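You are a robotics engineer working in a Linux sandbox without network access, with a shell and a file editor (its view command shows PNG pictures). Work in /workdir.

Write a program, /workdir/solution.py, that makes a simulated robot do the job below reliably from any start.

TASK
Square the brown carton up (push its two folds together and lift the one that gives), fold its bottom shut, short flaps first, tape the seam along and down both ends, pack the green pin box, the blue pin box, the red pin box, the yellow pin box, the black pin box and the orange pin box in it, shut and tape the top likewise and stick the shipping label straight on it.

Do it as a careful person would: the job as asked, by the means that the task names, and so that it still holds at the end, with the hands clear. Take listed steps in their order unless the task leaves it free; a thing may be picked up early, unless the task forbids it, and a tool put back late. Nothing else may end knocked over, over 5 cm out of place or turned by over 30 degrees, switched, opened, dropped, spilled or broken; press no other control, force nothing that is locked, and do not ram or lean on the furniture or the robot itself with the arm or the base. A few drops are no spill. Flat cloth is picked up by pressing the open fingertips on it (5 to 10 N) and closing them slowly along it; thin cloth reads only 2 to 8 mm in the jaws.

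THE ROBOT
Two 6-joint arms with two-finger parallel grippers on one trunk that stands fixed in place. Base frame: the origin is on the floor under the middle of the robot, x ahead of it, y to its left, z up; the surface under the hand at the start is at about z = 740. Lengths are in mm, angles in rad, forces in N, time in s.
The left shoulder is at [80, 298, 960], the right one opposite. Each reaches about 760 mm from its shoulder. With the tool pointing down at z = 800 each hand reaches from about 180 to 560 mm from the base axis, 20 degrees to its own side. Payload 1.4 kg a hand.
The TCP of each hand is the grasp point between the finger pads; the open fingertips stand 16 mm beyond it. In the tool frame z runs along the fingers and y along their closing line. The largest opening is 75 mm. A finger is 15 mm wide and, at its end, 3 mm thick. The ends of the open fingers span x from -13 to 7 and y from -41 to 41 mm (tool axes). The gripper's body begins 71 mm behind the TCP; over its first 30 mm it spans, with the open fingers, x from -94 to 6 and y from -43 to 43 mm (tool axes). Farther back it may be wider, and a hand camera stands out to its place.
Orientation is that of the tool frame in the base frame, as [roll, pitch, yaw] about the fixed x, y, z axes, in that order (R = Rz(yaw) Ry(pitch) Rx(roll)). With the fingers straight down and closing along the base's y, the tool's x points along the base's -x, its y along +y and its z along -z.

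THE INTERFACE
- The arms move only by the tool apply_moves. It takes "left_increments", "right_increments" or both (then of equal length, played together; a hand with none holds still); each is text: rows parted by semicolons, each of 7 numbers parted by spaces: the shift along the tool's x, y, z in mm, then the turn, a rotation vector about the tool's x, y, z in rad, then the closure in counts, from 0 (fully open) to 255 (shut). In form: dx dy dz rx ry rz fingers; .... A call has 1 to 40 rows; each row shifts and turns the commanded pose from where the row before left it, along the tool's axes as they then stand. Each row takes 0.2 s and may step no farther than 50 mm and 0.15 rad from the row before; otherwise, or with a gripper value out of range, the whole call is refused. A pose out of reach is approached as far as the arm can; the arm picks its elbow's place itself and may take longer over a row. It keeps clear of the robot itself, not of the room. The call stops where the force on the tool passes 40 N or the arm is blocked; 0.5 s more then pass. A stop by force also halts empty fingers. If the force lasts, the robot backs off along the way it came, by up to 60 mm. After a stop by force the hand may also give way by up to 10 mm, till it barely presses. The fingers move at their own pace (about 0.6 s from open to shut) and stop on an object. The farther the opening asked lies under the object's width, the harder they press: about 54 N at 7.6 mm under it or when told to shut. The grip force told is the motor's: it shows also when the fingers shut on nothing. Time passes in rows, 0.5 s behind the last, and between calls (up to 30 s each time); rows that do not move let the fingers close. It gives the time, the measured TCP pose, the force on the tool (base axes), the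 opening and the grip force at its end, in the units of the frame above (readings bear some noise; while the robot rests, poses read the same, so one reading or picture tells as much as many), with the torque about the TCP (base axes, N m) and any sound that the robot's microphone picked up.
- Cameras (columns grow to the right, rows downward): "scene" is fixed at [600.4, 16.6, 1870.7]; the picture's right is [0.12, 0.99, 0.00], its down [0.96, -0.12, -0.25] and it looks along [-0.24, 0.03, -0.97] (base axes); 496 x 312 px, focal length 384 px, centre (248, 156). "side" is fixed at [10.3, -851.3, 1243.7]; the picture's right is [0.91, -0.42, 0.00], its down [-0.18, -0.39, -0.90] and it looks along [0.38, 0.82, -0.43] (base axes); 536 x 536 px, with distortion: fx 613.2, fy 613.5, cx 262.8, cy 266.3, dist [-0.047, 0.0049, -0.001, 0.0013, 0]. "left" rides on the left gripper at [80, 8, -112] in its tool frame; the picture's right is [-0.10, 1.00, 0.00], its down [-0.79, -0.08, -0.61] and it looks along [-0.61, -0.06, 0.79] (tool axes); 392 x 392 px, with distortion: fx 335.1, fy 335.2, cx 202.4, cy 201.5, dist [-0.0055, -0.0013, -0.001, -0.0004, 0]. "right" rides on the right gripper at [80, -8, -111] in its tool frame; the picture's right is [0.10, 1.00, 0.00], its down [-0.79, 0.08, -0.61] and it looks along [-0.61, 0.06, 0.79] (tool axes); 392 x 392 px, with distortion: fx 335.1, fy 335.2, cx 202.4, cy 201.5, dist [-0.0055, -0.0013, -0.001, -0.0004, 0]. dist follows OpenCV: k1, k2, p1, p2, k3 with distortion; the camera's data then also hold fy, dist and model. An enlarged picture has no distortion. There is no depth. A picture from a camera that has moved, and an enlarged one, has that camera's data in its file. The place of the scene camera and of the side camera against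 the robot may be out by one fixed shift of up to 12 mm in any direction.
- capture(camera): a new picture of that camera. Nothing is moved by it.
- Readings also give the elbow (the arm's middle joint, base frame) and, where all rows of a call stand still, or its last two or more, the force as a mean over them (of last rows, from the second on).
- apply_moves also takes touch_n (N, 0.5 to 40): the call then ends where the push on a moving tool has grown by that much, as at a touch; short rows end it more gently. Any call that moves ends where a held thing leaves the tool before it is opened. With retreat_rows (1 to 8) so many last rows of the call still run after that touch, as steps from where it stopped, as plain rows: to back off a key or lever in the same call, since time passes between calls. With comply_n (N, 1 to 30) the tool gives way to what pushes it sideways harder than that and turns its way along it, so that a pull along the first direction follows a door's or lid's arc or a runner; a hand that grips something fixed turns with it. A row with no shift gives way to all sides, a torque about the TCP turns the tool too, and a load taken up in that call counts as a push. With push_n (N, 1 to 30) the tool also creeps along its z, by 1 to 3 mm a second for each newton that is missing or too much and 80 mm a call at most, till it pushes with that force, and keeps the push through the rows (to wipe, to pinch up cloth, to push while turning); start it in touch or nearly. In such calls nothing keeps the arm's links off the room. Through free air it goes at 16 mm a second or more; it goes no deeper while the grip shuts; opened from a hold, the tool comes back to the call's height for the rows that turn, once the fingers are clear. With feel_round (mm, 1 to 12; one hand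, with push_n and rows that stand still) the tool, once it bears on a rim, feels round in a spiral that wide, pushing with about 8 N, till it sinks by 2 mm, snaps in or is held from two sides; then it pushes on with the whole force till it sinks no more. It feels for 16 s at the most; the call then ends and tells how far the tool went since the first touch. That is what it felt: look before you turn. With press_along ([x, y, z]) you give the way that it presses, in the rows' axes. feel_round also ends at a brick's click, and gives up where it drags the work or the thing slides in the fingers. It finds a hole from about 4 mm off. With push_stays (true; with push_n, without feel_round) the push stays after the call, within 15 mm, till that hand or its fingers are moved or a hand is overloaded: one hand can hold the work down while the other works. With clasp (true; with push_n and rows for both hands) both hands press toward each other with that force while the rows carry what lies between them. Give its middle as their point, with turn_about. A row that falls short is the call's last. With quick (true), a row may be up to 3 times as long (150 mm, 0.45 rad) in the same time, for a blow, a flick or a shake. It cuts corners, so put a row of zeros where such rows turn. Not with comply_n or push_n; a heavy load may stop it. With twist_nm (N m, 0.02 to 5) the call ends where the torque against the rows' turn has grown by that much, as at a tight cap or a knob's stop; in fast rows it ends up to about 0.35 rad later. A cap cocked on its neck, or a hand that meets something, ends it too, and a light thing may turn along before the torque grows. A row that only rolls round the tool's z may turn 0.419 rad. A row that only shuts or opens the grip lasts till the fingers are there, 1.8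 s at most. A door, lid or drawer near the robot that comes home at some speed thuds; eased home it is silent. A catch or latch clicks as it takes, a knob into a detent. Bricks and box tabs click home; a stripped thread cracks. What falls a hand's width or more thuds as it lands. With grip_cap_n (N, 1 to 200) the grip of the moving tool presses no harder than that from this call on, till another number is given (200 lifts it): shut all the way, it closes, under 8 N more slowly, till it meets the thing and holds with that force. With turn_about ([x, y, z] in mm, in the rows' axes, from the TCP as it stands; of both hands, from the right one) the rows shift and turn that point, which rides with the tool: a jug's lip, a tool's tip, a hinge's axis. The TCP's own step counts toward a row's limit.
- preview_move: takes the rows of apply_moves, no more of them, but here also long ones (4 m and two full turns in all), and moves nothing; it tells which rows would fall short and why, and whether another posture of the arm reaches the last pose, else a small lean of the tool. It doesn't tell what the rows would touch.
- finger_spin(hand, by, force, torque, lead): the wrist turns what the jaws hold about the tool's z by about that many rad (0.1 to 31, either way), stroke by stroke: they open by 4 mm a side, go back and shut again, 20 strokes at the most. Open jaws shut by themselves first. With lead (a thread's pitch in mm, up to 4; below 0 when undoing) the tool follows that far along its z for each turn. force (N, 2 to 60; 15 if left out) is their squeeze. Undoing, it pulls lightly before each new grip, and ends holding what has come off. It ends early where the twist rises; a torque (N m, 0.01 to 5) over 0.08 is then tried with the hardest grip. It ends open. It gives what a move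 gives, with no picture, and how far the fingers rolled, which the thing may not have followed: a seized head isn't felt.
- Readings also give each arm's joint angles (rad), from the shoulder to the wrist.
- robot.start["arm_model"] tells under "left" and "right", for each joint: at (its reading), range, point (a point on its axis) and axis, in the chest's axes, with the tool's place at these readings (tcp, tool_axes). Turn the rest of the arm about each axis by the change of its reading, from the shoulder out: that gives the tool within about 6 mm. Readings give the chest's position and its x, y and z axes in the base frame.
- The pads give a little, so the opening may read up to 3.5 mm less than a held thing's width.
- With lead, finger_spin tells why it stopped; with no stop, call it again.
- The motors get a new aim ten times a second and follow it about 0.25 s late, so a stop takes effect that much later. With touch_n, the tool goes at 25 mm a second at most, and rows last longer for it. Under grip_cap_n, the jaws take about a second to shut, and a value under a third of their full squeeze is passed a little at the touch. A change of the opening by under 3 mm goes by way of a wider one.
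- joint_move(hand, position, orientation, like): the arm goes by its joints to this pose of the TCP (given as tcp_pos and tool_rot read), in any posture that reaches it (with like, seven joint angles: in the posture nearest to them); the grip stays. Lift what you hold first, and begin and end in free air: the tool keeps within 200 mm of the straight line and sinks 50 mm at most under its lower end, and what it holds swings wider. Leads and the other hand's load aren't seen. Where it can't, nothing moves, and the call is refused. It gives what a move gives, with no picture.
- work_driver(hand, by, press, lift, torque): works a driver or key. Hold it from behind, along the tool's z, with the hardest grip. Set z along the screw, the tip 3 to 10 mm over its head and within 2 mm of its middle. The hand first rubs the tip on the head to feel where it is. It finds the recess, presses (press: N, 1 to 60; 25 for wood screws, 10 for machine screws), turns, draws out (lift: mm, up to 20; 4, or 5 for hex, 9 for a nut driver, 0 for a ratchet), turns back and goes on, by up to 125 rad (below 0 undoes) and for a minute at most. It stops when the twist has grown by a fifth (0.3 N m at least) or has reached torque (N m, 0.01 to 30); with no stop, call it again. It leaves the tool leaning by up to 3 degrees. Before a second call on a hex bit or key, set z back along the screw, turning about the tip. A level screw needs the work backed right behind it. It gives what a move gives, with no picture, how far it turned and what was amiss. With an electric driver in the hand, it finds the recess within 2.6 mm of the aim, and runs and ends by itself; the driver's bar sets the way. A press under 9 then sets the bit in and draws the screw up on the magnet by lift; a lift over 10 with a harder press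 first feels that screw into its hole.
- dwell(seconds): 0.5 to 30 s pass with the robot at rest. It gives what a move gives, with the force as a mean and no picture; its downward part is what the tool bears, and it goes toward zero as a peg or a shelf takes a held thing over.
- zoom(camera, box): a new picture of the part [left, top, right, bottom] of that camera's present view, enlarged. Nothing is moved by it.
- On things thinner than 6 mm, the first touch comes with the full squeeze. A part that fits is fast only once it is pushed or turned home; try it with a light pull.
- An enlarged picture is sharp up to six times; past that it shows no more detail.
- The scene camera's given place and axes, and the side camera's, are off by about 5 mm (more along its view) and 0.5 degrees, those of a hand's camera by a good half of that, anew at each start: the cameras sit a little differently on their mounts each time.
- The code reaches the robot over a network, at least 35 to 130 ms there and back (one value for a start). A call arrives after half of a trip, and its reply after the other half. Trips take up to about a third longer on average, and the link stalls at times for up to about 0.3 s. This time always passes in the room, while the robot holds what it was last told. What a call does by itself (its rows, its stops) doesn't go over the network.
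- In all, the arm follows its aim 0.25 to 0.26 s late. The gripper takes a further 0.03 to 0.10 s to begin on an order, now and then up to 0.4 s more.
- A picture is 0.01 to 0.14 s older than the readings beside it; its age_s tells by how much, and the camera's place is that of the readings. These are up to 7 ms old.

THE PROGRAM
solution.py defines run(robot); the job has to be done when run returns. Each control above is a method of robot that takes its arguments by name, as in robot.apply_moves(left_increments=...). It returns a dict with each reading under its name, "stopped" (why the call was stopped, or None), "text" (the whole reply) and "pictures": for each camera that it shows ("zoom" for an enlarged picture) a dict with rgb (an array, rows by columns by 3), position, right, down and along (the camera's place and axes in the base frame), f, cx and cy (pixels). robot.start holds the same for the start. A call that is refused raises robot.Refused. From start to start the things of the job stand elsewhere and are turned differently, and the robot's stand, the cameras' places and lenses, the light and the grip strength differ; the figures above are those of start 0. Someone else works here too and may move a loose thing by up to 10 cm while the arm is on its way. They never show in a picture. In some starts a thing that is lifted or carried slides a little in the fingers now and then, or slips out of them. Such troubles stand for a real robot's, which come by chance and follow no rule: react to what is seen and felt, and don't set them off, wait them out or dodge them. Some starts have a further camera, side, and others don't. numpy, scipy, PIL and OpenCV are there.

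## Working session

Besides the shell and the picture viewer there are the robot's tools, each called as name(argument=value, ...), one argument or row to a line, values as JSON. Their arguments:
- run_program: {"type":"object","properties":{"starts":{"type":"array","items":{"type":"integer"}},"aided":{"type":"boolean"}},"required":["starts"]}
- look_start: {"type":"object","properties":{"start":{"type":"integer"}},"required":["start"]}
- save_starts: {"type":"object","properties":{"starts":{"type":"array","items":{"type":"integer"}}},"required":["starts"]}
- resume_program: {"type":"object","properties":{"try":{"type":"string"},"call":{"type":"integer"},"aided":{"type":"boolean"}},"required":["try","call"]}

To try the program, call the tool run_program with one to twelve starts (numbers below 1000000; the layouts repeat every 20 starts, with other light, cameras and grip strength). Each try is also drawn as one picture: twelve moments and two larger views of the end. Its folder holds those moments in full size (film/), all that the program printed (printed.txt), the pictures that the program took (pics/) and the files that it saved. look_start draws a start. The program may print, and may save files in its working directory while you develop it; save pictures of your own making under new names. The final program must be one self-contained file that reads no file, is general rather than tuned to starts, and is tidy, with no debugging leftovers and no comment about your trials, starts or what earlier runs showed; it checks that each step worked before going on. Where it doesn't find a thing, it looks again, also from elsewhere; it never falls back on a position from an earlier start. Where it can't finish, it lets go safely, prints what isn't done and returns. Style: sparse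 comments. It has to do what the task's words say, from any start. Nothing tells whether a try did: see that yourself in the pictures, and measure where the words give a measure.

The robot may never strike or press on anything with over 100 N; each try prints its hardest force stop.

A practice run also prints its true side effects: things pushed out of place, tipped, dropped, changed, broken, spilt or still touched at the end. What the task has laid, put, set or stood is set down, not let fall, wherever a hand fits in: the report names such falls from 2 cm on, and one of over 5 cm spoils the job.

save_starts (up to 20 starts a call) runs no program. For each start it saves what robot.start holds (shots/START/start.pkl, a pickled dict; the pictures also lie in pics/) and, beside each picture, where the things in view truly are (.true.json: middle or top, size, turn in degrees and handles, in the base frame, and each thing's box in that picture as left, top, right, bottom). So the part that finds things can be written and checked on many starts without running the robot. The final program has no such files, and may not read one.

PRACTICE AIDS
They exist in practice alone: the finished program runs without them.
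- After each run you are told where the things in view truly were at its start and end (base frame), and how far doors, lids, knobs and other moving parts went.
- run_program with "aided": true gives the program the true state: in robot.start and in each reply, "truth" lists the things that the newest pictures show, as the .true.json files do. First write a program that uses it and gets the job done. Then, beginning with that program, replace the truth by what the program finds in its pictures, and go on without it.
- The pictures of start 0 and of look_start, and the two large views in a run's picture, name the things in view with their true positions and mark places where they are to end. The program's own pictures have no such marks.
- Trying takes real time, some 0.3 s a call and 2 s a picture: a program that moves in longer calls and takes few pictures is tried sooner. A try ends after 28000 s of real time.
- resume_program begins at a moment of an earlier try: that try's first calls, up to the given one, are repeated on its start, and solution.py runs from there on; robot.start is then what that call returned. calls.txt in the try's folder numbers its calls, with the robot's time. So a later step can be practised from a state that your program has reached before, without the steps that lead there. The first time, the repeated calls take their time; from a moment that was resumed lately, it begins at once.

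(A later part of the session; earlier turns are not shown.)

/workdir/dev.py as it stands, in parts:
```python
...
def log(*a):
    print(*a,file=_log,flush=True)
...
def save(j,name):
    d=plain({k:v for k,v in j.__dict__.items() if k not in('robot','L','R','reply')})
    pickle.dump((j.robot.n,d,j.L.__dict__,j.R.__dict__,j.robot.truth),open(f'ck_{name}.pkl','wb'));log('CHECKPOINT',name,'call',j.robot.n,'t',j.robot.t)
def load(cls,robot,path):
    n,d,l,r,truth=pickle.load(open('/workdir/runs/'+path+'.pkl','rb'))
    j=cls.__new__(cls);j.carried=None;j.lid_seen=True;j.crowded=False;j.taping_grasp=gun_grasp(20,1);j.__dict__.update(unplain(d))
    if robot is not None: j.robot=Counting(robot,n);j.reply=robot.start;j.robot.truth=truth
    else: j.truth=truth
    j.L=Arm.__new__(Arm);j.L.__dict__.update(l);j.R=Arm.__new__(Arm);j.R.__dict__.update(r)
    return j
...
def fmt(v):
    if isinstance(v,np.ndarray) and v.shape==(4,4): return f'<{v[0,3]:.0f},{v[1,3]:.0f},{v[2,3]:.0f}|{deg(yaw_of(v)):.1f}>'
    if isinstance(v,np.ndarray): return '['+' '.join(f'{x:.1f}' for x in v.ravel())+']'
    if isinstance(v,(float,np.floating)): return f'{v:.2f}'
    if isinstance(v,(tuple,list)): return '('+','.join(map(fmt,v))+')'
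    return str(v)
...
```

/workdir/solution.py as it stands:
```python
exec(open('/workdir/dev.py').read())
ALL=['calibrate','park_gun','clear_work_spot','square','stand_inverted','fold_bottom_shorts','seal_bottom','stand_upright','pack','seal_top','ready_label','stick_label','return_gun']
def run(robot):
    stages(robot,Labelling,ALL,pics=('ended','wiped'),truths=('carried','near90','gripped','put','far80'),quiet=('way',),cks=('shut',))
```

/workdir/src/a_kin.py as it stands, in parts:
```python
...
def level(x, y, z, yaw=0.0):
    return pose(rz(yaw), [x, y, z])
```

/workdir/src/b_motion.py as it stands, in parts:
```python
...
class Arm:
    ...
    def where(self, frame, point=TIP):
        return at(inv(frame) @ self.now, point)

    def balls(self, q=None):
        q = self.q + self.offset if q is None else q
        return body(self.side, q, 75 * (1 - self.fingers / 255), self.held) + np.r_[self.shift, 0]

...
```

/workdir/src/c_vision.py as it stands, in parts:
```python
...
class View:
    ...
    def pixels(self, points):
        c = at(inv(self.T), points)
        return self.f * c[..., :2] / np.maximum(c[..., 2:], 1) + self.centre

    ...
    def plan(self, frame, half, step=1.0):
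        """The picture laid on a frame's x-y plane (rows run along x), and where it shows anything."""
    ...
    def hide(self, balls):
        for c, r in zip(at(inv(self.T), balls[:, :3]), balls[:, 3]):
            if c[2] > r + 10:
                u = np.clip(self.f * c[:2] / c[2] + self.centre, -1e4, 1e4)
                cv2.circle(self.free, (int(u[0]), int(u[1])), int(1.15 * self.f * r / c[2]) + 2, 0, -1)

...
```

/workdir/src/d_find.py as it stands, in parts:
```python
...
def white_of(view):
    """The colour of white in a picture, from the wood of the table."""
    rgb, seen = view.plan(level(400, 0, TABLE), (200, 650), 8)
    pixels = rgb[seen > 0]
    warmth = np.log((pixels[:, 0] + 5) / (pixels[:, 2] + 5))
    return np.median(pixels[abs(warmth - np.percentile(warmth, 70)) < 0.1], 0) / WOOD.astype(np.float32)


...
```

```bash
cd /workdir; cat src/c_vision.py src/d_find.py
```

```text
TOUR = {"left": [[-0.46, 0.59, 1.19, 1.4, 0.49, 0.05], [-0.37, 0.18, 2.52, 0.48, 0.41, 0.6],
                 [0.75, -0.79, 2.22, 0.61, 1.66, 0.89], [1.2, -0.42, 2.06, 1.15, 2.12, 1.67],
                 [0.25, 0.63, 1.06, 1.31, 1.27, 0.38], [0.67, 0.41, 1.62, 1.4, 2.29, -0.65],
                 [1.19, -0.04, 2.48, 0.11, 2.64, -1.78], [0.53, 0.11, 2.42, -0.48, 2.16, -0.69]],
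        "right": [[0.95, -0.19, 1.44, 1.2, 2.13, -1.61], [0.16, 0.14, 2.35, -0.5, 0.94, 0.25],
                  [0.38, 0.36, 0.99, 1.37, 1.44, 0.37], [-0.22, 0.65, 1.25, 1.33, 0.84, -0.18],
                  [0.74, -0.1, 2.52, -0.11, 1.69, 0.72], [1.1, -0.35, 2.2, 1.07, 2.2, 1.79],
                  [0.01, -0.42, 2.37, 0.17, 0.85, 1.86], [-0.03, 0.55, 1.32, 1.25, 0.51, 1.41]]}


class View:
    """A picture without distortion and the place of its camera."""

    def __init__(self, picture, T, arm=None):
        self.rgb, self.T = np.ascontiguousarray(picture["rgb"]), T
        self.f, self.centre = picture["f"], vec(picture["cx"], picture["cy"]) - 0.5
        self.side, self.links = (arm.side, arm.links) if arm else (0, None)
        self.free, self.blurred, self.flutes = np.ones(self.rgb.shape[:2], np.uint8), {}, None

    def pixels(self, points):
        c = at(inv(self.T), points)
        return self.f * c[..., :2] / np.maximum(c[..., 2:], 1) + self.centre

    def rays(self, pixels):
        d = (np.asarray(pixels, float) - self.centre) / self.f
        return np.concatenate([d, np.ones_like(d[..., :1])], -1) @ self.T[:3, :3].T

    def on_level(self, pixels, z):
        d = self.rays(pixels)
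        return self.T[:3, 3] + d * (z - self.T[2, 3]) / np.minimum(d[..., 2:], -1e-3)

    def plan(self, frame, half, step=1.0):
        """The picture laid on a frame's x-y plane (rows run along x), and where it shows anything."""
        n = np.round(np.divide(half, step)).astype(int)
        B = (inv(self.T) @ frame)[:3]
        B = np.column_stack([B[:, 1] * step, B[:, 0] * step, B[:, 3] - step * (B[:, :2] @ n)])
        H = np.array([[self.f, 0, self.centre[0]], [0, self.f, self.centre[1]], [0, 0, 1]]) @ B
        size, flags = (2 * int(n[1]) + 1, 2 * int(n[0]) + 1), cv2.WARP_INVERSE_MAP
        coarser = min(8, round(step * self.f / max(50, (inv(self.T) @ frame)[2, 3])))
        if coarser not in self.blurred:
            self.blurred[coarser] = cv2.GaussianBlur(self.rgb.astype(np.float32), (0, 0), 0.3 * coarser + 0.1)
        rgb = self.blurred[coarser]
        ahead = B[2, 0] * np.arange(size[0]) + B[2, 1] * np.arange(size[1])[:, None] + B[2, 2] > 30
        return (cv2.warpPerspective(rgb, H, size, flags=flags | cv2.INTER_LINEAR, borderMode=cv2.BORDER_REPLICATE),
                cv2.warpPerspective(self.free, H, size, flags=flags | cv2.INTER_NEAREST) * ahead)

    def hide(self, balls):
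        for c, r in zip(at(inv(self.T), balls[:, :3]), balls[:, 3]):
            if c[2] > r + 10:
                u = np.clip(self.f * c[:2] / c[2] + self.centre, -1e4, 1e4)
                cv2.circle(self.free, (int(u[0]), int(u[1])), int(1.15 * self.f * r / c[2]) + 2, 0, -1)

    def every_pixel(self):
        return np.mgrid[:self.free.shape[0], :self.free.shape[1]][::-1].transpose(1, 2, 0)

    def shows(self, blocks):
        """The pixels whose rays meet any of the blocks."""
        rays, met = self.rays(self.every_pixel()), np.zeros(self.free.shape, bool)
        for T, half in blocks:
            a, b = ((s * half - at(inv(T), self.T[:3, 3])) / (rays @ T[:3, :3] + 1e-9) for s in (-1, 1))
            met |= np.minimum(a, b).max(2).clip(0) < np.maximum(a, b).min(2)
        return met


def features(view):
    sift = cv2.SIFT_create(700, contrastThreshold=0.02, enable_precise_upscale=True)
    keys, marks = sift.detectAndCompute(cv2.cvtColor(view.rgb, cv2.COLOR_RGB2GRAY), view.free)
    if len(keys) < 2:
        return np.zeros((0, 2)), np.zeros((0, 128))
    return (np.array([k.pt for k in keys]) - view.centre) / view.f, np.sqrt(marks / marks.sum(1, keepdims=True))


def crossing(origins, rays, index):
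    """For each index, the point nearest to its rays."""
    rays = rays / np.linalg.norm(rays, axis=1, keepdims=True)
    across = np.eye(3) - rays[:, :, None] * rays[:, None, :]
    A, b = summed(index, across), summed(index, across @ origins[..., None])
    return np.linalg.solve(A + 1e-7 * np.eye(3), b)[..., 0]


def summed(index, values):
    return np.add.reduceat(values, np.flatnonzero(np.r_[1, np.diff(index)]))


def matches(views, marks):
    """Pairs of (view, feature) that look alike."""
    pairs = []
    for i, k in itertools.combinations(range(len(views)), 2):
        if (views[i].side or views[k].side) and len(marks[i]) and len(marks[k]):
            far = 2 - 2 * marks[i] @ marks[k].T
            best, two = far.argmin(1), np.partition(far, 1, axis=1)[:, :2]
            good = np.flatnonzero((two[:, 0] < 0.55 * two[:, 1]) & (far.argmin(0)[best] == np.arange(len(best))))
            pairs += [((i, a), (k, best[a])) for a in good]
    return pairs


def joined(pairs):
    parent, tracks = {}, {}

    def root(a):
        while parent.setdefault(a, a) != a:
            a = parent[a]
        return a

    for a, b in pairs:
        parent[root(a)] = root(b)
    for a in parent:
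        tracks.setdefault(root(a), []).append(a)
    return [t for t in tracks.values() if len({i for i, _ in t}) == len(t)]


class Bundle:
    """Fits each arm's joint offsets, camera mount and base shift, and the scene camera's place, to the views."""
    SPREAD = np.r_[np.tile(np.repeat([0.01, 0.05, 0.004, 2, 4], 3), 2), [0.01] * 3, [8] * 3]

    def __init__(self, views, arms):
        self.views, self.arms = views, {arm.side: arm for arm in arms}
        self.spots, marks = zip(*map(features, views))
        self.x = np.zeros(36)
        pairs = matches(views, marks)
        pairs = [p for p, ok in zip(pairs, self.adjust(pairs, [40])[1] < 45) if ok]
        self.adjust(pairs[::1 + len(pairs) // 2500], [25, 25, 12, 12, 6, 6, 3, 3, 1.5, 1.5], True)
        tracks = joined([p for p, ok in zip(pairs, self.adjust(pairs, [1])[1] < 2.0) if ok])
        points, miss = self.adjust(tracks, [1.5, 1, 0.7, 0.5, 0.5, 0.5], True, 0.001)
        self.points = points[(miss < 1) & (np.array([len(t) for t in tracks]) > 2)]
        self.ties = sum(m < 1 and any(not views[i].side for i, _ in t) for t, m in zip(tracks, miss))

    def shift(self, side):
        """The readings are nearly true at the pose in which the arm started."""
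        x, home = self.x[15 * (side > 0):], self.arms[side].home
        T, points, ways = chain(side, home + x[:6])
        return x[12:15] + fk(side, home)[:3, 3] - T[:3, 3], -np.cross(ways, T[:3, 3] - points)

    def camera(self, view, slack=0.0):
        """Its pose, and the twist of that pose for each unknown."""
        x, twists = self.x, np.zeros((36, 6))
        if view.side:
            first = 15 * (view.side > 0)
            T, points, ways = chain(view.side, view.links + x[first:first + 6] + slack)
            shift, change = self.shift(view.side)
            twists[first:first + 6] = np.c_[ways, np.cross(points + shift, ways) + change]
            twists[first + 12:first + 15, 3:] = np.eye(3)
            own = np.c_[ways, np.cross(points + shift, ways)]
            T, first = shifted(T, shift) @ self.arms[view.side].nominal_mount, first + 6
        else:
            T, first, own = view.T, 30, np.zeros((6, 6))
        T = T @ pose(rot(x[first:first + 3]), x[first + 3:first + 6])
        ways = T[:3, :3].T
        twists[first:first + 6] = np.block([[ways, np.cross(T[:3, 3], ways)], [0 * ways, ways]])
        return T, twists, own

    def adjust(self, tracks, scales, fit=False, slack=0.0):
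        """Robust Gauss-Newton steps; slack lets each view's joints stray a little."""
        seen = np.array([i for t in tracks for i, _ in t])
        index = np.array([k for k, t in enumerate(tracks) for _ in t])
        spots = np.array([self.spots[i][a] for t in tracks for i, a in t])
        focal = np.array([v.f for v in self.views])[seen, None]
        stray = np.zeros((len(self.views), 6))
        points = None
        for scale in scales:
            poses, twists, joints = map(np.array, zip(*[self.camera(v, s * slack) for v, s in zip(self.views, stray)]))
            moves = twists * self.SPREAD[:, None]
            if slack:
                own = np.eye(len(stray))[:, :, None, None] * joints * slack
                moves = np.concatenate([moves, own.reshape(len(stray), -1, 6)], 1)
            R, origins = poses[seen, :3, :3], poses[seen, :3, 3]
            if points is None or not slack:
                points = crossing(origins, (R @ np.c_[spots, np.ones(len(spots))][..., None])[..., 0], index)
            c = ((points[index] - origins)[:, None] @ R)[:, 0]
            depth = np.maximum(c[:, 2:], 1)
            r = (c[:, :2] / depth - spots) * focal
            inside = (abs(points - [450, 0, 880]) < [420, 900, 230]).all(1)[index] & (c[:, 2] > 80)
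            miss = np.where(inside, np.linalg.norm(r, axis=1), 1e3)
            if not fit:
                break
            w = (inside / np.sqrt(scale ** 2 + miss ** 2))[:, None]
            Jp = np.concatenate([np.broadcast_to(np.eye(2), (len(c), 2, 2)), -(c[:, :2] / depth)[..., None]], 2)
            Jp = (w * focal / depth)[..., None] * Jp @ R.transpose(0, 2, 1)
            J = -np.concatenate([np.cross(points[index][:, None], Jp), Jp], 2) @ moves.transpose(0, 2, 1)[seen]
            r = (w * r)[..., None]
            Hp = np.linalg.inv(summed(index, Jp.transpose(0, 2, 1) @ Jp) + 1e-6 * np.eye(3))
            gp, W = summed(index, Jp.transpose(0, 2, 1) @ r), summed(index, J.transpose(0, 2, 1) @ Jp)
            J, WH = J.reshape(-1, J.shape[2]), W @ Hp
            prior = np.r_[self.x / self.SPREAD, stray.ravel()][:J.shape[1]]
            H = J.T @ J + np.eye(len(prior)) - np.tensordot(WH, W, ([0, 2], [0, 2]))
            step = -np.linalg.solve(H, J.T @ r.ravel() + prior - (WH @ gp).sum(0)[:, 0])
            points = points - (Hp @ (gp + (step @ W)[..., None]))[..., 0]
            self.x += step[:36] * self.SPREAD
            if slack:
                stray += step[36:].reshape(-1, 6)
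        return points, np.maximum.reduceat(miss, np.flatnonzero(np.r_[1, np.diff(index)]))


def oblong(x0, x1, y0, y1, z=0.0):
    return [(x0, x1, y0, y0, z), (x0, x1, y1, y1, z), (x0, x0, y0, y1, z), (x1, x1, y0, y1, z)]


def bounds(edges):
    e = np.array([edge[:5] for edge in edges])
    return e[:, 0].min(), e[:, 1].max(), e[:, 2].min(), e[:, 3].max(), e[:, 4].max()


def ring(x, y, r, z):
    h = 0.25 * r
    return [e for s in (-r, r) for e in ((x - h, x + h, y + s, y + s, z), (x + s, x + s, y - h, y + h, z))]


WOOD = vec(0.64, 0.53, 0.40)
COLOURS = {"green": (0.33, 0.52, 0.36), "blue": (0.28, 0.42, 0.65), "red": (0.68, 0.32, 0.3),
           "yellow": (0.84, 0.68, 0.26), "black": (0.25, 0.24, 0.25), "orange": (0.84, 0.46, 0.27)}
# Patterns: (x0, x1, y0, y1, brightness), or a disc where y1 is None. Edges: (x0, x1, y0, y1, z), along x or y.
BOX_PATTERN = [(-39, 39, -18, 18, 0.0), (-33, 33, -12.5, 12.5, 1.0)]
BOX_EDGES = oblong(-33, 33, -12.7, 12.7)
# A pin box as it lies flat, on its side and on its end; the fingers close along y.
BOX_SIZES = vec(75, 44, 30), vec(75, 30, 44), vec(30, 44, 75)
LABEL_PATTERN = [(-56, 56, -25, 79, 0.0), (-38, 38, -57, 57, 1.0), (-26, 26, -44, -24, 0.6)]
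LABEL_EDGES = oblong(-38.5, 38.5, -57.5, 57.5)
GUN_PATTERN = [(-315, -45, 0, 115, 0.0), (-295, -165, 22, 45, 1.0), (-106.5, 58.5, 54, None, 0.3),
               (-106.5, 58.5, 37, None, 1.0)]
GUN_EDGES = [(-290, -170, b, b, 11) for b in (22.8, 43.8)] + ring(-106.5, 58.5, 37, 25) * 3 + ring(0, 0, 12, 25) * 3
FLAT_EDGES = ([(u, u, -270, -52, 12) for u in (-128, -48, 48, 128)] + [(u, u, -48, 110, 10) for u in (-124, -44, 44, 124)]
              + [(-48, 48, 111, 111, 8), (-48, 48, -272, -272, 10)]
              + [(a, b, v, v, z) for a, b in ((-124, -50), (50, 124))
                 for v, z in ((-51, 12), (-49, 12), (-51, 12), (-49, 12), (108, 8), (-269, 10))])
LEAFLET_LEAN = rad(19)


def white_of(view):
    """The colour of white in a picture, from the wood of the table."""
    rgb, seen = view.plan(level(400, 0, TABLE), (200, 650), 8)
    pixels = rgb[seen > 0]
    warmth = np.log((pixels[:, 0] + 5) / (pixels[:, 2] + 5))
    return np.median(pixels[abs(warmth - np.percentile(warmth, 70)) < 0.1], 0) / WOOD.astype(np.float32)


def paleness(rgb):
    return rgb.min(2)


def redness(rgb):
    return np.clip((rgb[..., 0] - rgb[..., 1]) / (rgb[..., 0] + rgb[..., 1] + 0.2), 0.08, 0.4) * 2


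def search(view, frame, half, feature, pattern, turns, step=2.0, count=1):
    """Places in a frame's plane where the picture is most like a pattern: (likeness, pose), best first."""
    rgb, seen = view.plan(frame, half, step)
    if seen.mean() < 0.05:
        return []
    picture = feature(rgb / white_of(view))
    picture[seen == 0] = np.median(picture[seen > 0])
    x0, x1, y0, y1, _ = pattern[0]
    middle = vec(x0 + x1, y0 + y1, 0) / 2
    n = int(math.hypot(x1 - x0, y1 - y0) / 2 / step) + 1
    grid = np.mgrid[-n:n + 0.6:0.5, -n:n + 0.6:0.5].transpose(1, 2, 0) * step - step / 4
    best, way = np.zeros((2, *picture.shape), np.float32)
    for turn in turns:
        x, y = np.moveaxis(grid @ rz(turn)[:2, :2] + middle[:2], 2, 0)
        drawn = np.zeros((*x.shape, 2), np.float32)
        for a, b, c, d, value in pattern:
            drawn[np.hypot(x - a, y - b) < c if d is None else (x > a) & (x < b) & (y > c) & (y < d)] = value, 1
        shape, mask = cv2.split(cv2.resize(drawn, (2 * n + 1,) * 2, interpolation=cv2.INTER_AREA))
        shape, mask = shape - mask * shape.sum() / mask.sum(), mask / mask.sum()
        shape /= np.sqrt((shape ** 2).sum() * (mask > 0).sum())
        spread = cv2.filter2D(picture ** 2, -1, mask) - cv2.filter2D(picture, -1, mask) ** 2
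        likeness = cv2.filter2D(picture, -1, shape) / np.sqrt(np.maximum(spread, 0) + 0.003)
        way[likeness > best] = turn
        best = np.maximum(best, likeness)
    found = []
    for _ in range(count):
        i, k = np.unravel_index(best.argmax(), best.shape)
        place = (vec(i, k) - np.array(best.shape) // 2) * step
        found.append((float(best[i, k]), frame @ level(*place, 0, float(way[i, k])) @ pose(None, -middle)))
        cv2.circle(best, (int(k), int(i)), int(36 / step), 0, -1)
    return found


def edge_sums(view, frame, half, step, cut):
    """Running sums of edge strength along x and along y."""
    rgb, seen = view.plan(frame, half, step)
    rgb = np.log(np.maximum(rgb, 0) + 15)
    seen = cv2.erode(seen, np.ones((5, 5), np.uint8))
    bonus = view.flutes.plan(frame, half, step)[0] - 0.24 if cut else 0
    sums = []
    for axis in (0, 1):
        smooth = cv2.blur(rgb, (1, 9) if axis == 0 else (9, 1))
        slope = cv2.Sobel(smooth, -1, 1 - axis, axis, scale=0.125)
        strength = np.sqrt(cv2.transform(slope * slope, np.ones((1, 3)) / 3))
        sums.append(np.cumsum(np.where(seen > 0, strength / (strength + 0.04) - 0.2 + bonus, 0), axis, np.float32))
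    return sums


def flutes_in(view, distance):
    """The view with a picture of the brown dashes that cut edges of corrugated card show."""
    scale = view.f / distance
    rgb = np.log(view.rgb / white_of(view) + np.float32(0.06))
    grey = cv2.GaussianBlur(rgb.mean(2), (0, 0), 0.6)
    x, y = cv2.Sobel(grey, -1, 1, 0, scale=scale / 8), cv2.Sobel(grey, -1, 0, 1, scale=scale / 8)
    a, b, c, warmth = (cv2.GaussianBlur(m, (0, 0), 2.5 * scale) for m in (x * x, y * y, x * y, rgb[..., 0] - rgb[..., 2]))
    dashes = np.sqrt(np.maximum((a + b) / 2 - np.hypot((a - b) / 2, c), 0))
    flutes = copy.copy(view)
    flutes.rgb, flutes.blurred = 0.35 * np.clip(dashes / 0.025 - 0.2, 0, 1) * np.clip(warmth / 0.2 - 0.3, 0, 1), {}
    return flutes


def skewed(angle):
    """Leans the x axis toward -y."""
    return pose(np.column_stack([rz(-angle)[:, 0], Y, Z]))


def fit_edges(views, edges, frame, reach, turns, step, skew=0.0, pull=0.0):
    """Shifts and turns a frame in its plane until the edges lie on those in the pictures: (score, pose).

    Edges with a name are cut through card; of those with the same name, the best counts. pull favours small shifts."""
    names, kinds = [e[5] if len(e) > 5 else k for k, e in enumerate(edges)], [(e[4], len(e) > 5) for e in edges]
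    edges = np.array([e[:4] for e in edges], float)
    r = int(reach / step)
    middle = vec(edges[:, :2].min() + edges[:, :2].max(), edges[:, 2:].min() + edges[:, 2:].max(), 0) / 2
    cells = np.round((edges - middle[[0, 0, 1, 1]]) / step).astype(int)
    n = np.array([abs(cells[:, :2]).max(), abs(cells[:, 2:]).max()]) + r + 1
    cells += np.repeat(n - r, 2)
    scores = np.zeros((len(turns), 2 * r + 1, 2 * r + 1))
    for (score, turn), view in itertools.product(zip(scores, turns), views):
        sums = {(z, cut): edge_sums(view, frame @ level(*middle[:2], z, turn) @ skewed(skew), n * step, step, cut)
                for z, cut in set(kinds)}
        best = {}
        for name, kind, (i0, i1, k0, k1) in zip(names, kinds, cells):
            total = sums[kind][int(i0 == i1)]
            along = total[i1:, k1:][:2 * r + 1, :2 * r + 1] - total[i0:, k0:][:2 * r + 1, :2 * r + 1]
            best[name] = np.maximum(best.get(name, along), along)
        score += sum(best.values())
    scores /= len(views) * sum(dict(zip(names, cells @ [-1, 1, -1, 1])).values())
    favour = -pull * np.minimum(np.hypot(*np.mgrid[-r:r + 1, -r:r + 1]) * step, 50)
    peak = np.array(np.unravel_index((scores + favour).argmax(), scores.shape))
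    place = peak.astype(float)
    for axis, e in enumerate(np.eye(3, dtype=int)):
        if 0 < peak[axis] < scores.shape[axis] - 1:
            a, b, c = (scores[peak[0] + s].max() if axis == 0 else scores[tuple(peak + s * e)] for s in (-1, 0, 1))
            place[axis] += (a - c) / (2 * (a - 2 * b + c) - 1e-9)
    turn = np.interp(place[0], range(len(turns)), turns)
    shift = at(skewed(skew), np.r_[(place[1:] - r) * step, 0])
    return scores[tuple(peak)], frame @ level(*middle[:2], 0, turn) @ pose(None, shift - middle)


def fit_carton(view, edges, guess, reach, turn, skews=(0.0,)):
    """Fits the edges, and those on the table that face the camera, first roughly, then finely: (score, pose, skew)."""
    def best(frame, reach, turns, step, skews):
        return max(((*fit_edges([view], edges, frame, reach, turns, step, s, 6e-4), s) for s in skews), key=lambda fit: fit[0])

    (x0, x1, y0, y1, _), (x, y, _) = bounds(edges), at(inv(guess), view.T[:3, 3])
    edges = edges + [foot for foot, facing in zip(oblong(x0, x1, y0, y1), (y0 - y, y - y1, x0 - x, x - x1)) if facing > 50]
    view.flutes = view.flutes or flutes_in(view, (inv(view.T) @ guess)[2, 3] - 150)
    _, frame, skew = best(guess, reach, spread_of(turn, 1.5), 2.1 + reach / 160, skews)
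    return best(frame, 5, spread_of(1.5, 0.5), 1.0, skew + spread_of(2, 1) if len(skews) > 1 else skews)


def spread_of(limit, step):
    return rad(np.arange(-limit, limit + step / 2, step))


def colour_of(view, box):
    """How far the band on a pin box's lid is from the likeliest colour, and that colour's name."""
    rgb, seen = view.plan(box, (36, 21), 1.0)
    white = np.percentile(rgb[6:-6, 4:25], 85, axis=(0, 1))
    band, ends = rgb[:, 30:].reshape(-1, 3) / white, rgb[[0, 1, -2, -1], 5:25].reshape(-1, 3) / white
    colour, rim = (np.log(np.median(a[a.min(1) <= np.percentile(a.min(1), 60)], 0) + 0.1) for a in (band, ends))
    far = {name: np.linalg.norm((colour - np.log(np.add(c, 0.1))) @ (np.eye(3) - 0.25)) for name, c in COLOURS.items()}
    name = min(far, key=far.get)
    lettering = np.diff(paleness(rgb[8:-8, 32:38] / white), axis=0).std()
    return far[name] + 0.5 * np.linalg.norm((colour - rim) @ (np.eye(3) - 0.25)) + 1 - seen.mean() - min(0.3, 4 * lettering), name


def find_boxes(view, middle, half):
    """Pin boxes in a picture, by colour: (doubt, pose of the lid's middle)."""
    found = {}
    for likeness, label in search(view, level(*middle[:2], TABLE + 30), half, paleness, BOX_PATTERN,
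                                  rad(np.arange(0, 180, 10)), step=2.5, count=9):
        if likeness > 0.5:
            score, label = fit_edges([view], BOX_EDGES, label, 3, spread_of(6, 2), 0.8)
            ways = [label @ level(0, 6.5, 0), label @ level(0, -6.5, 0, math.pi)]
            (doubt, name), box = min(((colour_of(view, box), box) for box in ways), key=lambda a: a[0][0])
            if score > 0.4 and doubt < min(0.25, found.get(name, [1])[0]):
                found[name] = doubt, box
    return found


def size_of(box):
    return min(BOX_SIZES, key=lambda size: abs(TABLE + size[2] - box[2, 3]))


def colour_signs(view, name):
    """1 where the picture has this pin box's colour, a little in the gaps of that, 0 where it is hidden, else -1."""
    known = [COLOURS[name], (0.9, 0.9, 0.9), (0.5, 0.5, 0.5), WOOD, 0.5 * WOOD] + [c for k, c in COLOURS.items() if k != name]
    rgb = np.log(cv2.GaussianBlur(view.rgb / white_of(view), (0, 0), 0.8) + 0.1)
    far = [np.linalg.norm((rgb - np.log(np.add(c, 0.1))) @ (np.eye(3) - 0.25), axis=2) for c in known]
    own, width = (np.argmin(far, 0) == 0) * view.free, int(28 * view.f / (view.T[2, 3] - TABLE)) | 1
    closed = cv2.morphologyEx(own, cv2.MORPH_CLOSE, cv2.getStructuringElement(cv2.MORPH_ELLIPSE, (width, width)))
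    return np.float32([-1, 0.3, 1])[own + closed] * view.free


def find_colour(view, name):
    """The place that shows most of a pin box's colour."""
    width = int(30 * view.f / (view.T[2, 3] - TABLE))
    _, most, _, pixel = cv2.minMaxLoc(cv2.blur(np.float32(colour_signs(view, name) == 1), (width, width)))
    return view.on_level(pixel, TABLE + 30) if most > 0.3 else None


def fit_tumbled(views, name, spot):
    """Fits the outline of a pin box, whichever face it lies on, to its colour: (share filled, pose of the top face)."""
    signs = [colour_signs(view, name) for view in views]
    corners = np.array(list(itertools.product((-0.5, 0.5), (-0.5, 0.5), (-1, 0))))

    def top(place, size):
        return level(place[0], place[1], TABLE + size[2], place[2] / 40)

    def covered(place, size):
        inside = []
        for view, sign in zip(views, signs):
            hull = cv2.convexHull((16 * view.pixels(at(top(place, size), corners * size))).astype(np.int32))
            inside.append(sign[cv2.fillConvexPoly(np.zeros(sign.shape, np.uint8), hull, 1, shift=4) > 0])
        return np.concatenate(inside)

    def misfit(place, size):
        return -covered(place, size).sum()

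    fits = []
    for size, turn in itertools.product(BOX_SIZES, (0, 31, 63, 94)):
        simplex = np.r_[spot[:2], turn] + np.vstack([np.zeros(3), 12 * np.eye(3)])
        fit = minimize(misfit, simplex[0], (size,), "Nelder-Mead", options={"initial_simplex": simplex, "xatol": 0.3, "fatol": 9})
        fits.append((fit.fun, fit.x, size))
    _, place, size = min(fits, key=lambda fit: fit[0])
    inside = covered(place, size)
    return (inside == 1).sum() / (len(inside) + 1), top(place, size)


def find_gun(view, middle, half):
    for likeness, gun in search(view, level(*middle[:2], TABLE + 50), half, redness, GUN_PATTERN,
                                spread_of(178, 4), step=4):
        if likeness > 0.73:
            return fit_edges([view], GUN_EDGES, shifted(gun, -21 * Z), 10, spread_of(4, 1), 1.0)[1]
    return None


def gun_stays(view, gun):
    """False if the red that shows round the gun's place lies elsewhere than on its handle and core."""
    rgb, seen = view.plan(gun @ pose(None, [-180, 45, 20]), (190, 130), 2.0)
    a, b = np.mgrid[-370:11:2, -85:176:2]
    red = (redness(rgb / white_of(view)) > 0.53) & (seen > 0)
    own = (np.hypot(a + 106.5, b - 58.5) < 43) | (abs(b - 33) < 20) & (abs(a + 225) < 80)
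    return (red & own).sum() > max(150, 0.85 * red.sum())


def find_label(view, middle, half):
    for likeness, label in search(view, level(*middle[:2], TABLE + 75), half, paleness, LABEL_PATTERN,
                                  rad(np.arange(-150, -30, 5)), step=3, count=2):
        score, label = fit_edges([view], LABEL_EDGES, label, 6, spread_of(5, 1), 1.1)
        if likeness > 0.72 and score > 0.42:
            return label
    return None


def find_flat(views, guess, reach):
    """The flat carton: the frame lies under the middle of the long wall that rests on the table."""
    edges = [(*e[:4], 11) for e in FLAT_EDGES]
    flat = fit_edges(views, edges, guess, reach, spread_of(18, 1.2), 2.5)[1]
    return fit_edges(views, FLAT_EDGES, flat, 7, spread_of(1.5, 0.5), 1.0)


def find_leaflet(points, views):
    """The middle of the leaflet's foot; x points away from the robot."""
    points = points[(points[:, 2] > TABLE + 45) & (points[:, 0] > 420) & (abs(points[:, 1]) < 350)]
    foot = points[:, 0] - (points[:, 2] - TABLE) * math.tan(LEAFLET_LEAN)
    points, foot = (a[abs(foot - np.median(foot)) < 18] for a in (points, foot))
    middle = (points[:, 1].min() + points[:, 1].max()) / 2
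    slope, x = np.polyfit(points[:, 1] - middle, foot, 1)
    frame = level(x, middle, TABLE, -math.atan(slope))
    face = frame @ pose(ry(LEAFLET_LEAN - math.pi / 2))
    face = fit_edges(views, [(20, 290, y, y, 0) for y in (-210, 210)], face, 90, [0.0], 3.0)[1]
    return frame @ pose(None, (inv(frame) @ face)[1, 3] * Y)
```

```bash
cd /workdir; cat src/b_motion.py; sed -n 1,185p src/a_kin.py | grep -n "class Arm" 
```

```text
PLAY = rad([0.17, 0.06, 0.03, 0.03, 0.06, 0.08])
FLEX = vec(0.04, 0.04, 0.05, 0.055, 0.055, 0.03)
PLATFORM = (pose(None, [0, 0, 825]), vec(161, 428, 31))
MAST = (pose(None, [-22, 0, 1200]), vec(32, 32, 330))
TIP = vec(0, 0, 16)
PARK = vec(-0.9, -0.45, 1.85, 1.1, 1.57, 0)


class Failed(Exception):
    pass


def need(condition, trouble):
    if not condition:
        raise Failed(trouble)


def succeeds(step, *arguments):
    try:
        step(*arguments)
        return True
    except Failed:
        return False


class Arm:
    """One arm. Poses handed in and out are true ones; the motors' frame differs by the joint offsets."""

    def __init__(self, name, start):
        self.name, self.side = name, 1 if name == "right" else -1
        self.offset, self.bias, self.way = np.zeros((3, 6))
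        self.shift = np.zeros(3)
        self.fingers, self.loads, self.held = 0, {}, None
        self.q = None
        self.take(start)
        self.cmd, self.last, self.lost, self.home = self.read.copy(), None, True, self.q
        self.nominal_mount = self.mount = inv(self.read) @ camera_pose(start["pictures"][name])

    def take(self, reply):
        n = self.name
        self.read = pose(Rotation.from_euler("xyz", reply[n + "_tool_rot"]).as_matrix(), reply[n + "_tcp_pos"])
        q = np.array(reply[n + "_joint angles"])[[0, 1, 3, 4, 5, 6]]
        if self.q is not None:
            self.way = np.clip(self.way + (q - self.q) / 0.003, -1, 1)
        self.q = q
        self.force = np.array(reply.get(n + "_mean force", reply[n + "_force"]), float)
        self.gap, self.squeeze = reply[n + "_finger_gap"], reply[n + "_gripper_force"]

    def fk(self, q):
        return shifted(fk(self.side, q), self.shift)

    def ik(self, T):
        return ik(self.side, shifted(T, -self.shift))[0]

    @property
    def strain(self):
        return ik(self.side, self.cmd)[0] - self.q

    @property
    def links(self):
        """Joint angles beyond the gears' play and give, without the offsets."""
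        return self.q - PLAY * self.way - FLEX * self.strain

    @property
    def now(self):
        return self.fk(self.links + self.offset)

    @property
    def aim(self):
        return self.last if self.last is not None else self.now

    def give(self, q):
        """How far the joints yield to the loads: each a force that the hand exerts, and its point in the tool."""
        if not self.loads:
            return np.zeros(6)
        T, points, ways = chain(self.side, q)
        torque = sum((np.cross(at(T, p) - points, f) * ways).sum(1) for f, p in self.loads.values())
        return torque / STIFFNESS * (1 + FLEX)

    def motor(self, T):
        q = self.ik(T)
        q = q - self.offset + self.bias + self.give(q)
        return fk(self.side, np.clip(q, Q_LOW + 0.004, Q_HIGH - 0.004))

    def margin(self, T):
        q, m = ik(self.side, shifted(T, -self.shift))
        q = q - self.offset
        return min(m + 0.03, (q - Q_LOW).min(), (Q_HIGH - q).min())

    def push(self, force=None, point=TIP):
        """Sets the force that the next moves are to exert."""
        self.loads.pop("push", None)
        if force is not None:
            self.loads["push"] = np.asarray(force, float), point

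    def where(self, frame, point=TIP):
        return at(inv(frame) @ self.now, point)

    def balls(self, q=None):
        q = self.q + self.offset if q is None else q
        return body(self.side, q, 75 * (1 - self.fingers / 255), self.held) + np.r_[self.shift, 0]

    def own_room(self, q):
        """How far the arm is, at these motor angles, from where the robot refuses to go nearer to itself."""
        links, hull = body(self.side, q)[:15], placed(fk(self.side, q), HULL)
        return min(outside(np.vstack([links[4:], hull]), [PLATFORM]), between(hull, links[:5]) - 6)


def camera_pose(picture):
    R = np.array([picture["right"], picture["down"], picture["along"]], float).T
    return pose(Rotation.from_matrix(R).as_matrix(), picture["position"])


def counts(opening):
    return int(round(min(255, max(0, 255 * (1 - opening / 75)))))


class Motion:
    def __init__(self, robot):
        self.robot = robot
        self.L, self.R = Arm("left", robot.start), Arm("right", robot.start)
        self.reply, self.heard = robot.start, ""
        self.blocks = {"table": [block(pose(), 0, 1000, -1000, 1000, TABLE - 100, TABLE)],
                       "leaflet": [block(pose(ry(0.42), [560, 0, 850]), -25, 25, -330, 330, -200, 200)]}

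    def took(self, reply):
        self.reply = reply
        self.L.take(reply)
        self.R.take(reply)
        self.heard += "".join(line for line in reply["text"].splitlines() if line.startswith("heard"))

    def other(self, arm):
        return self.L if arm is self.R else self.R

    def play(self, plans, **options):
        """Sends motor poses, a row each. Returns why it stopped, or None."""
        total = len(next(iter(plans.values())))
        for first in range(0, total, 40):
            text = {}
            for arm, poses in plans.items():
                rows, last = [], arm.cmd
                for T in poses[first:first + 40]:
                    D = inv(last) @ T
                    rows.append(" ".join(f"{v:.5f}" for v in [*D[:3, 3], *rotvec(D[:3, :3])]) + f" {arm.fingers}")
                    last = T
                text[arm.name + "_increments"] = ";".join(rows)
            self.took(self.robot.apply_moves(**text, **options))
            stopped = self.reply["stopped"]
            for arm in (self.L, self.R):
                part = plans[arm][first:first + 40] if arm in plans else [arm.cmd]
                if stopped:
                    arm.cmd = arm.read if "measured one" in stopped else nearest_on([arm.cmd] + part, arm.read)
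                    arm.last = arm.last if arm not in plans and not arm.loads else None
                else:
                    arm.cmd = part[-1]
                arm.lost |= bool(stopped) or arm.name + " hand out of reach" in self.reply["text"]
            if stopped:
                return stopped
        return None

    def move(self, paths, step=30.0, turn=0.1, rest=0, **options):
        """Straight lines through true poses; the arms pass their waypoints together."""
        paths = {arm: [p] if isinstance(p, np.ndarray) else list(p) for arm, p in paths.items()}
        count = max(len(p) for p in paths.values())
        paths = {arm: [arm.aim] + p + p[-1:] * (count - len(p)) for arm, p in paths.items()}
        plans = {arm: [] for arm in paths}
        for k in range(count):
            gaps = np.array([gap_between(p[k], p[k + 1]) for p in paths.values()])
            n = max(1, math.ceil(max(gaps[:, 0].max() / step, gaps[:, 1].max() / turn) - 1e-6))
            for arm, p in paths.items():
                plans[arm] += [arm.motor(blend(p[k], p[k + 1], (i + 1) / n)) for i in range(n)]
        for arm, p in paths.items():
            plans[arm] = eased(arm, arm.motor(p[0]), plans[arm])
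        stopped = self.play(refined({arm: p + p[-1:] * rest for arm, p in plans.items()}), **options)
        for arm, p in paths.items():
            arm.last = None if stopped else p[-1]
        need(not stopped or "touch_n" in options, stopped)
        return stopped

    def hold(self, *arms, rows=2, **options):
        return self.play({arm: [arm.cmd] * rows for arm in arms}, **options)

    def grip(self, arms, opening, **options):
        arms = [arms] if isinstance(arms, Arm) else arms
        for arm in arms:
            arm.fingers = counts(opening)
        return self.hold(*arms, rows=1, **options)

    def settle(self, *arms, tolerance=1.8, tries=3):
        """Trims the joint commands until the readings match the aims; for free air."""
        for _ in range(tries):
            off = {arm: arm.aim for arm in arms
                   if max(np.divide(gap_between(arm.now, arm.aim), (1, 0.01))) > tolerance}
            if not off:
                return
            for arm, T in off.items():
                arm.bias = np.clip(arm.bias + 0.9 * (arm.ik(T) - arm.links - arm.offset), -0.2, 0.2)
            self.move(off)

    def room(self, arm, q, ignore=(), other=None):
        """Least distance of the arm, at these joint angles, from all that it could meet."""
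        balls = arm.balls(q)
        gaps = [outside(balls[4:], self.things(ignore) + [MAST]), arm.own_room(q - arm.offset) - 5]
        if arm.held is not None:
            load = balls[-len(arm.held):]
            gaps += [outside(load, [PLATFORM]) + 10, between(load, np.vstack([balls[:5], [60, -300 * arm.side, 900, 50]]))]
        if "arm" not in ignore:
            gaps.append(between(balls, self.other(arm).balls() if other is None else other) - 30)
        return min(gaps)

    def things(self, ignore=()):
        return [b for name, parts in self.blocks.items() if name not in ignore for b in parts]

    def ease(self, arm, poses, ignore=("arm",), floor=-math.inf):
        """1 where all poses are well within reach and clear, below 0 where one isn't; gives up under floor."""
        ease = min(1.0, min(arm.margin(T) for T in poses) / 0.3)
        for T in poses:
            if ease <= floor:
                break
            ease = min(ease, self.room(arm, arm.ik(T), ignore) / 20)
        return ease

    def route(self, arm, goal, ignore=()):
        """Joint waypoints to the goal that keep clear of everything."""
        first = arm.ik(arm.aim)
        ends = [min(18, self.room(arm, q, ignore) - 3) for q in (first, goal)]

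        def shortfall(qs):
            worst = 0
            for a, b in zip(qs, qs[1:]):
                for q in np.linspace(a, b, 2 + int(abs(b - a).max() / 0.09))[1:]:
                    wanted = min(18, *(e + 40 * abs(q - end).max() for e, end in zip(ends, (first, goal))))
                    worst = max(worst, wanted - self.room(arm, q, ignore))
                    if worst > least:
                        return worst
            return worst

        def raised(q, by):
            return np.clip(q + by * vec(0, -0.9, 0.25, 0.4, 0, 0), Q_LOW + 0.05, Q_HIGH - 0.05)

        rng = np.random.default_rng(0)
        middle = (first + goal) / 2
        options = [[], [raised(middle, 0.3)], [raised(first, 0.3), raised(goal, 0.3)], [raised(middle, 0.6)],
                   [raised(first, 0.6), raised(goal, 0.6)], [raised(first, 0.3), PARK, raised(goal, 0.3)]]
        options += [[np.clip(raised(middle, 0.4) + rng.normal(0, 0.2 + k / 150, 6), Q_LOW + 0.1, Q_HIGH - 0.1)]
                    for k in range(60)]
        best, least = None, math.inf
        for via in options:
            if all(abs(ik(arm.side, fk(arm.side, q))[0] - q).max() < 1e-3 for q in via):
                lack = shortfall([first] + via + [goal])
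                if lack < least:
                    best, least = via, lack
                if lack <= 0:
                    break
        return [first] + best + [goal]

    def travel(self, goals, rate=0.12, ignore=()):
        """Goes by the joints, through free air, to poses or joint angles."""
        goals = {arm: T if T.ndim == 2 else arm.fk(T) for arm, T in goals.items()}
        plans = {}
        for arm, T in goals.items():
            self.resume(arm)
            qs = self.route(arm, arm.ik(T), ignore + (("arm",) if len(goals) > 1 else ()))
            path = [q for a, b in zip(qs, qs[1:]) for q in np.linspace(a, b, 2 + int(abs(b - a).max() / rate))[1:]]
            if arm.held is None:
                arm.bias = np.zeros(6)
            plans[arm] = eased(arm, arm.motor(arm.aim), [arm.motor(arm.fk(q)) for q in path])
        count = max(len(p) for p in plans.values())
        stopped = self.play(refined({arm: p + p[-1:] * (count - len(p)) for arm, p in plans.items()}))
        for arm, T in goals.items():
            arm.last = None if stopped else T
        need(not stopped, stopped)

    def resume(self, arm):
        """After a stop the commanded pose is known only roughly; this sets it anew."""
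        if arm.lost:
            T = arm.motor(arm.now)
            try:
                self.took(self.robot.joint_move(hand=arm.name, position=list(T[:3, 3]),
                                                orientation=list(Rotation.from_matrix(T[:3, :3]).as_euler("xyz"))))
                arm.cmd, arm.last, arm.lost = T, None, False
            except self.robot.Refused:
                pass

    def park(self, *arms):
        away = {arm: PARK for arm in arms if arm.last is None or abs(arm.ik(arm.last) - PARK).max() > 0.01}
        if away:
            self.travel(away)

    def rise(self, arm, height):
        """Straight up, or as nearly so as the arm reaches."""
        arm.last, now = None, arm.now
        inward = unit((vec(60, -300 * arm.side, 0) - now[:3, 3]) * [1, 1, 0])
        for share, back in itertools.product((1, 0.5), (0, 0.25, 0.5)):
            T = shifted(now, share * height * (Z + back * inward))
            if arm.margin(T) > min(0.12, arm.margin(now)):
                succeeds(self.move, {arm: T}) or succeeds(self.move, {arm: T})
                return

    def withdraw(self, *arms):
        """After a mishap: eases off, opens any grip, rises and parks."""
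        for arm in arms:
            arm.loads, arm.held, arm.bias, arm.last = {}, None, np.zeros(6), None
            if arm.squeeze > 5 and arm.fingers > 225:
                self.grip(arm, min(75, arm.gap + 14))
        for arm in arms:
            if abs(arm.q + arm.offset - PARK).max() > 0.3:
                self.rise(arm, np.clip(TABLE + 215 - arm.now[2, 3], 50, 150))
            succeeds(self.park, arm) or succeeds(self.park, arm)

    def persist(self, step, tries=3):
        """Tries a step anew, from a fresh look, where it fails."""
        for attempt in range(tries):
            try:
                return step(attempt)
            except Failed as trouble:
                self.note("failed", str(trouble)[:90])
                if attempt == tries - 1:
                    raise
                self.withdraw(self.R, self.L)

    def note(self, *a):
        pass

    def holds(self, arm, width, tolerance=4.0):
        return abs(arm.gap - width) < tolerance


def best_of(options, worth):
    """The best option and its worth; worth gets the best so far, to give up early."""
    best, most = None, -math.inf
    for option in options:
        value = worth(option, most)
        if value > most:
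            best, most = option, value
    return best, most


def eased(arm, first, poses, rows=5):
    """Spreads a change of trim or load over the first rows."""
    jump = ik(arm.side, arm.cmd)[0] - ik(arm.side, first)[0]
    rows = min(rows, len(poses))
    return [fk(arm.side, ik(arm.side, T)[0] + jump * (1 - (i + 1) / rows)) if i + 1 < rows else T
            for i, T in enumerate(poses)]


def refined(plans):
    """Splits rows that are too long for the robot."""
    out = {arm: [] for arm in plans}
    last = {arm: arm.cmd for arm in plans}
    for k in range(len(next(iter(plans.values())))):
        gaps = np.array([gap_between(last[arm], p[k]) for arm, p in plans.items()])
        n = max(1, math.ceil(max(gaps[:, 0].max() / 48, gaps[:, 1].max() / 0.145)))
        for arm, p in plans.items():
            out[arm] += [blend(last[arm], p[k], (i + 1) / n) for i in range(n)]
            last[arm] = p[k]
    return out


def nearest_on(poses, T):
    """The pose on a polyline of poses that is nearest to T."""
    best, least = poses[0], math.inf
    for A, B in zip(poses, poses[1:]):
        d = np.r_[B[:3, 3] - A[:3, 3], 100 * rotvec(B[:3, :3] @ A[:3, :3].T)]
        e = np.r_[T[:3, 3] - A[:3, 3], 100 * rotvec(T[:3, :3] @ A[:3, :3].T)]
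        s = min(1.0, max(0.0, d @ e / (d @ d + 1e-9)))
        miss = np.linalg.norm(e - s * d)
        if miss < least:
            best, least = blend(A, B, s), miss
    return best
```

```bash
cd /workdir; cat > tmp/tb.py <<'E'
exec(open('dev.py').read())
import glob
ims=[]
fs=sorted(glob.glob('runs/0[56]*/ck_calibrate.pkl'))
for k in range(20):
  out=[]
  for f in [f for f in fs if int(f.split('start')[1].split('/')[0])%20==k][-4:]:
    j=load(Labelling,None,f[5:-4])
    for a in (j.L,j.R): j.scene.hide(a.balls(a.home))
    rgb,seen=j.scene.plan(j.leaflet@level(-120,0,0),(200,800),5);rgb=rgb/white_of(j.scene)
    w=np.where(abs(np.log((rgb[...,0]+.02)/(rgb[...,2]+.02))-.47)<.25,1,-1)*seen
    s=np.convolve(w.sum(0),np.ones(225),'same')
    c=(s.argmax()-160)*5
    a=w.sum(0);l=np.cumsum(a[160:]).argmax()*5;r=-np.cumsum(a[160::-1]).argmax()*5
    out.append((c,l,r))
  print(k,out,fmt(j.leaflet))
  im=j.scene.rgb.copy();im[j.scene.free==0]//=2;cv2.polylines(im,[j.scene.pixels(at(j.leaflet,[[-345,c-560,0],[-345,c+560,0],[130,c+560,0],[130,c-560,0]])).astype(np.int32)],True,(0,0,255),1);ims.append(cv2.resize(im,(350,220),interpolation=cv2.INTER_AREA))
Image.fromarray(np.vstack([np.hstack(ims[i:i+4]) for i in range(0,20,4)])).save('tmp/m.png')
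E
python3 tmp/tb.py | sed 's/np.int64//g'
```

```text
0 [((-60), (415), (-620)), ((-45), (515), (-610)), ((-50), (520), (-620)), ((-60), (440), (-620))] <590,41,740|2.8>
1 [((-5), (555), (-595)), ((-35), (550), (-595)), ((-5), (555), (-595)), ((-30), (550), (-590))] <582,5,740|-0.7>
2 [((-55), (510), (-625)), ((-65), (515), (-625)), ((-60), (510), (-625)), ((-55), (515), (-625))] <482,-12,740|-2.3>
3 [((-50), (530), (-610)), ((-60), (530), (-620)), ((-50), (530), (-610))] <544,26,740|-0.1>
4 [((-55), (520), (-620)), ((-55), (520), (-620)), ((-35), (525), (-455)), ((-35), (525), (-455))] <470,-64,740|-2.8>
5 [((-50), (530), (-615)), ((-45), (530), (-615))] <542,29,740|-0.0>
6 [((-40), (535), (-600)), ((-35), (535), (-595)), ((-35), (540), (-595))] <487,-138,740|-0.8>
7 [((-30), (520), (-590)), ((-30), (520), (-590)), ((-35), (545), (-595)), ((-30), (545), (-590))] <549,-90,740|0.5>
8 [((-30), (540), (-595)), ((-25), (540), (-605))] <594,23,740|2.3>
9 [((-40), (540), (-600)), ((-40), (540), (-600)), ((-45), (540), (-605)), ((-45), (380), (-605))] <473,77,740|2.5>
10 [((-85), (500), (-645)), ((-85), (500), (-645)), ((-85), (500), (-645)), ((-80), (500), (-640))] <487,-97,740|-0.6>
11 [((-25), (535), (-605)), ((-30), (535), (-620))] <587,-28,740|0.1>
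12 [((-50), (515), (-630)), ((-45), (515), (-630))] <540,83,740|-1.7>
13 [((-155), (430), (-720)), ((-155), (430), (-720)), ((-135), (425), (-560))] <535,178,740|-0.7>
14 [((-65), (525), (-625))] <498,-32,740|-0.2>
15 [((-55), (520), (-620)), ((-55), (520), (-615)), ((-60), (515), (-620)), ((-60), (515), (-620))] <491,-117,740|-0.5>
16 [((-30), (345), (-465)), ((-30), (345), (-465)), ((-20), (545), (-585)), ((-20), (545), (-585))] <579,14,740|1.8>
17 [((-30), (530), (-610)), ((-30), (530), (-610)), ((-35), (530), (-610)), ((-30), (530), (-605))] <650,-32,740|0.3>
18 [((-40), (550), (-600))] <590,-87,740|1.8>
19 [((-25), (540), (-600)), ((-30), (540), (-600))] <569,64,740|-2.7>
```

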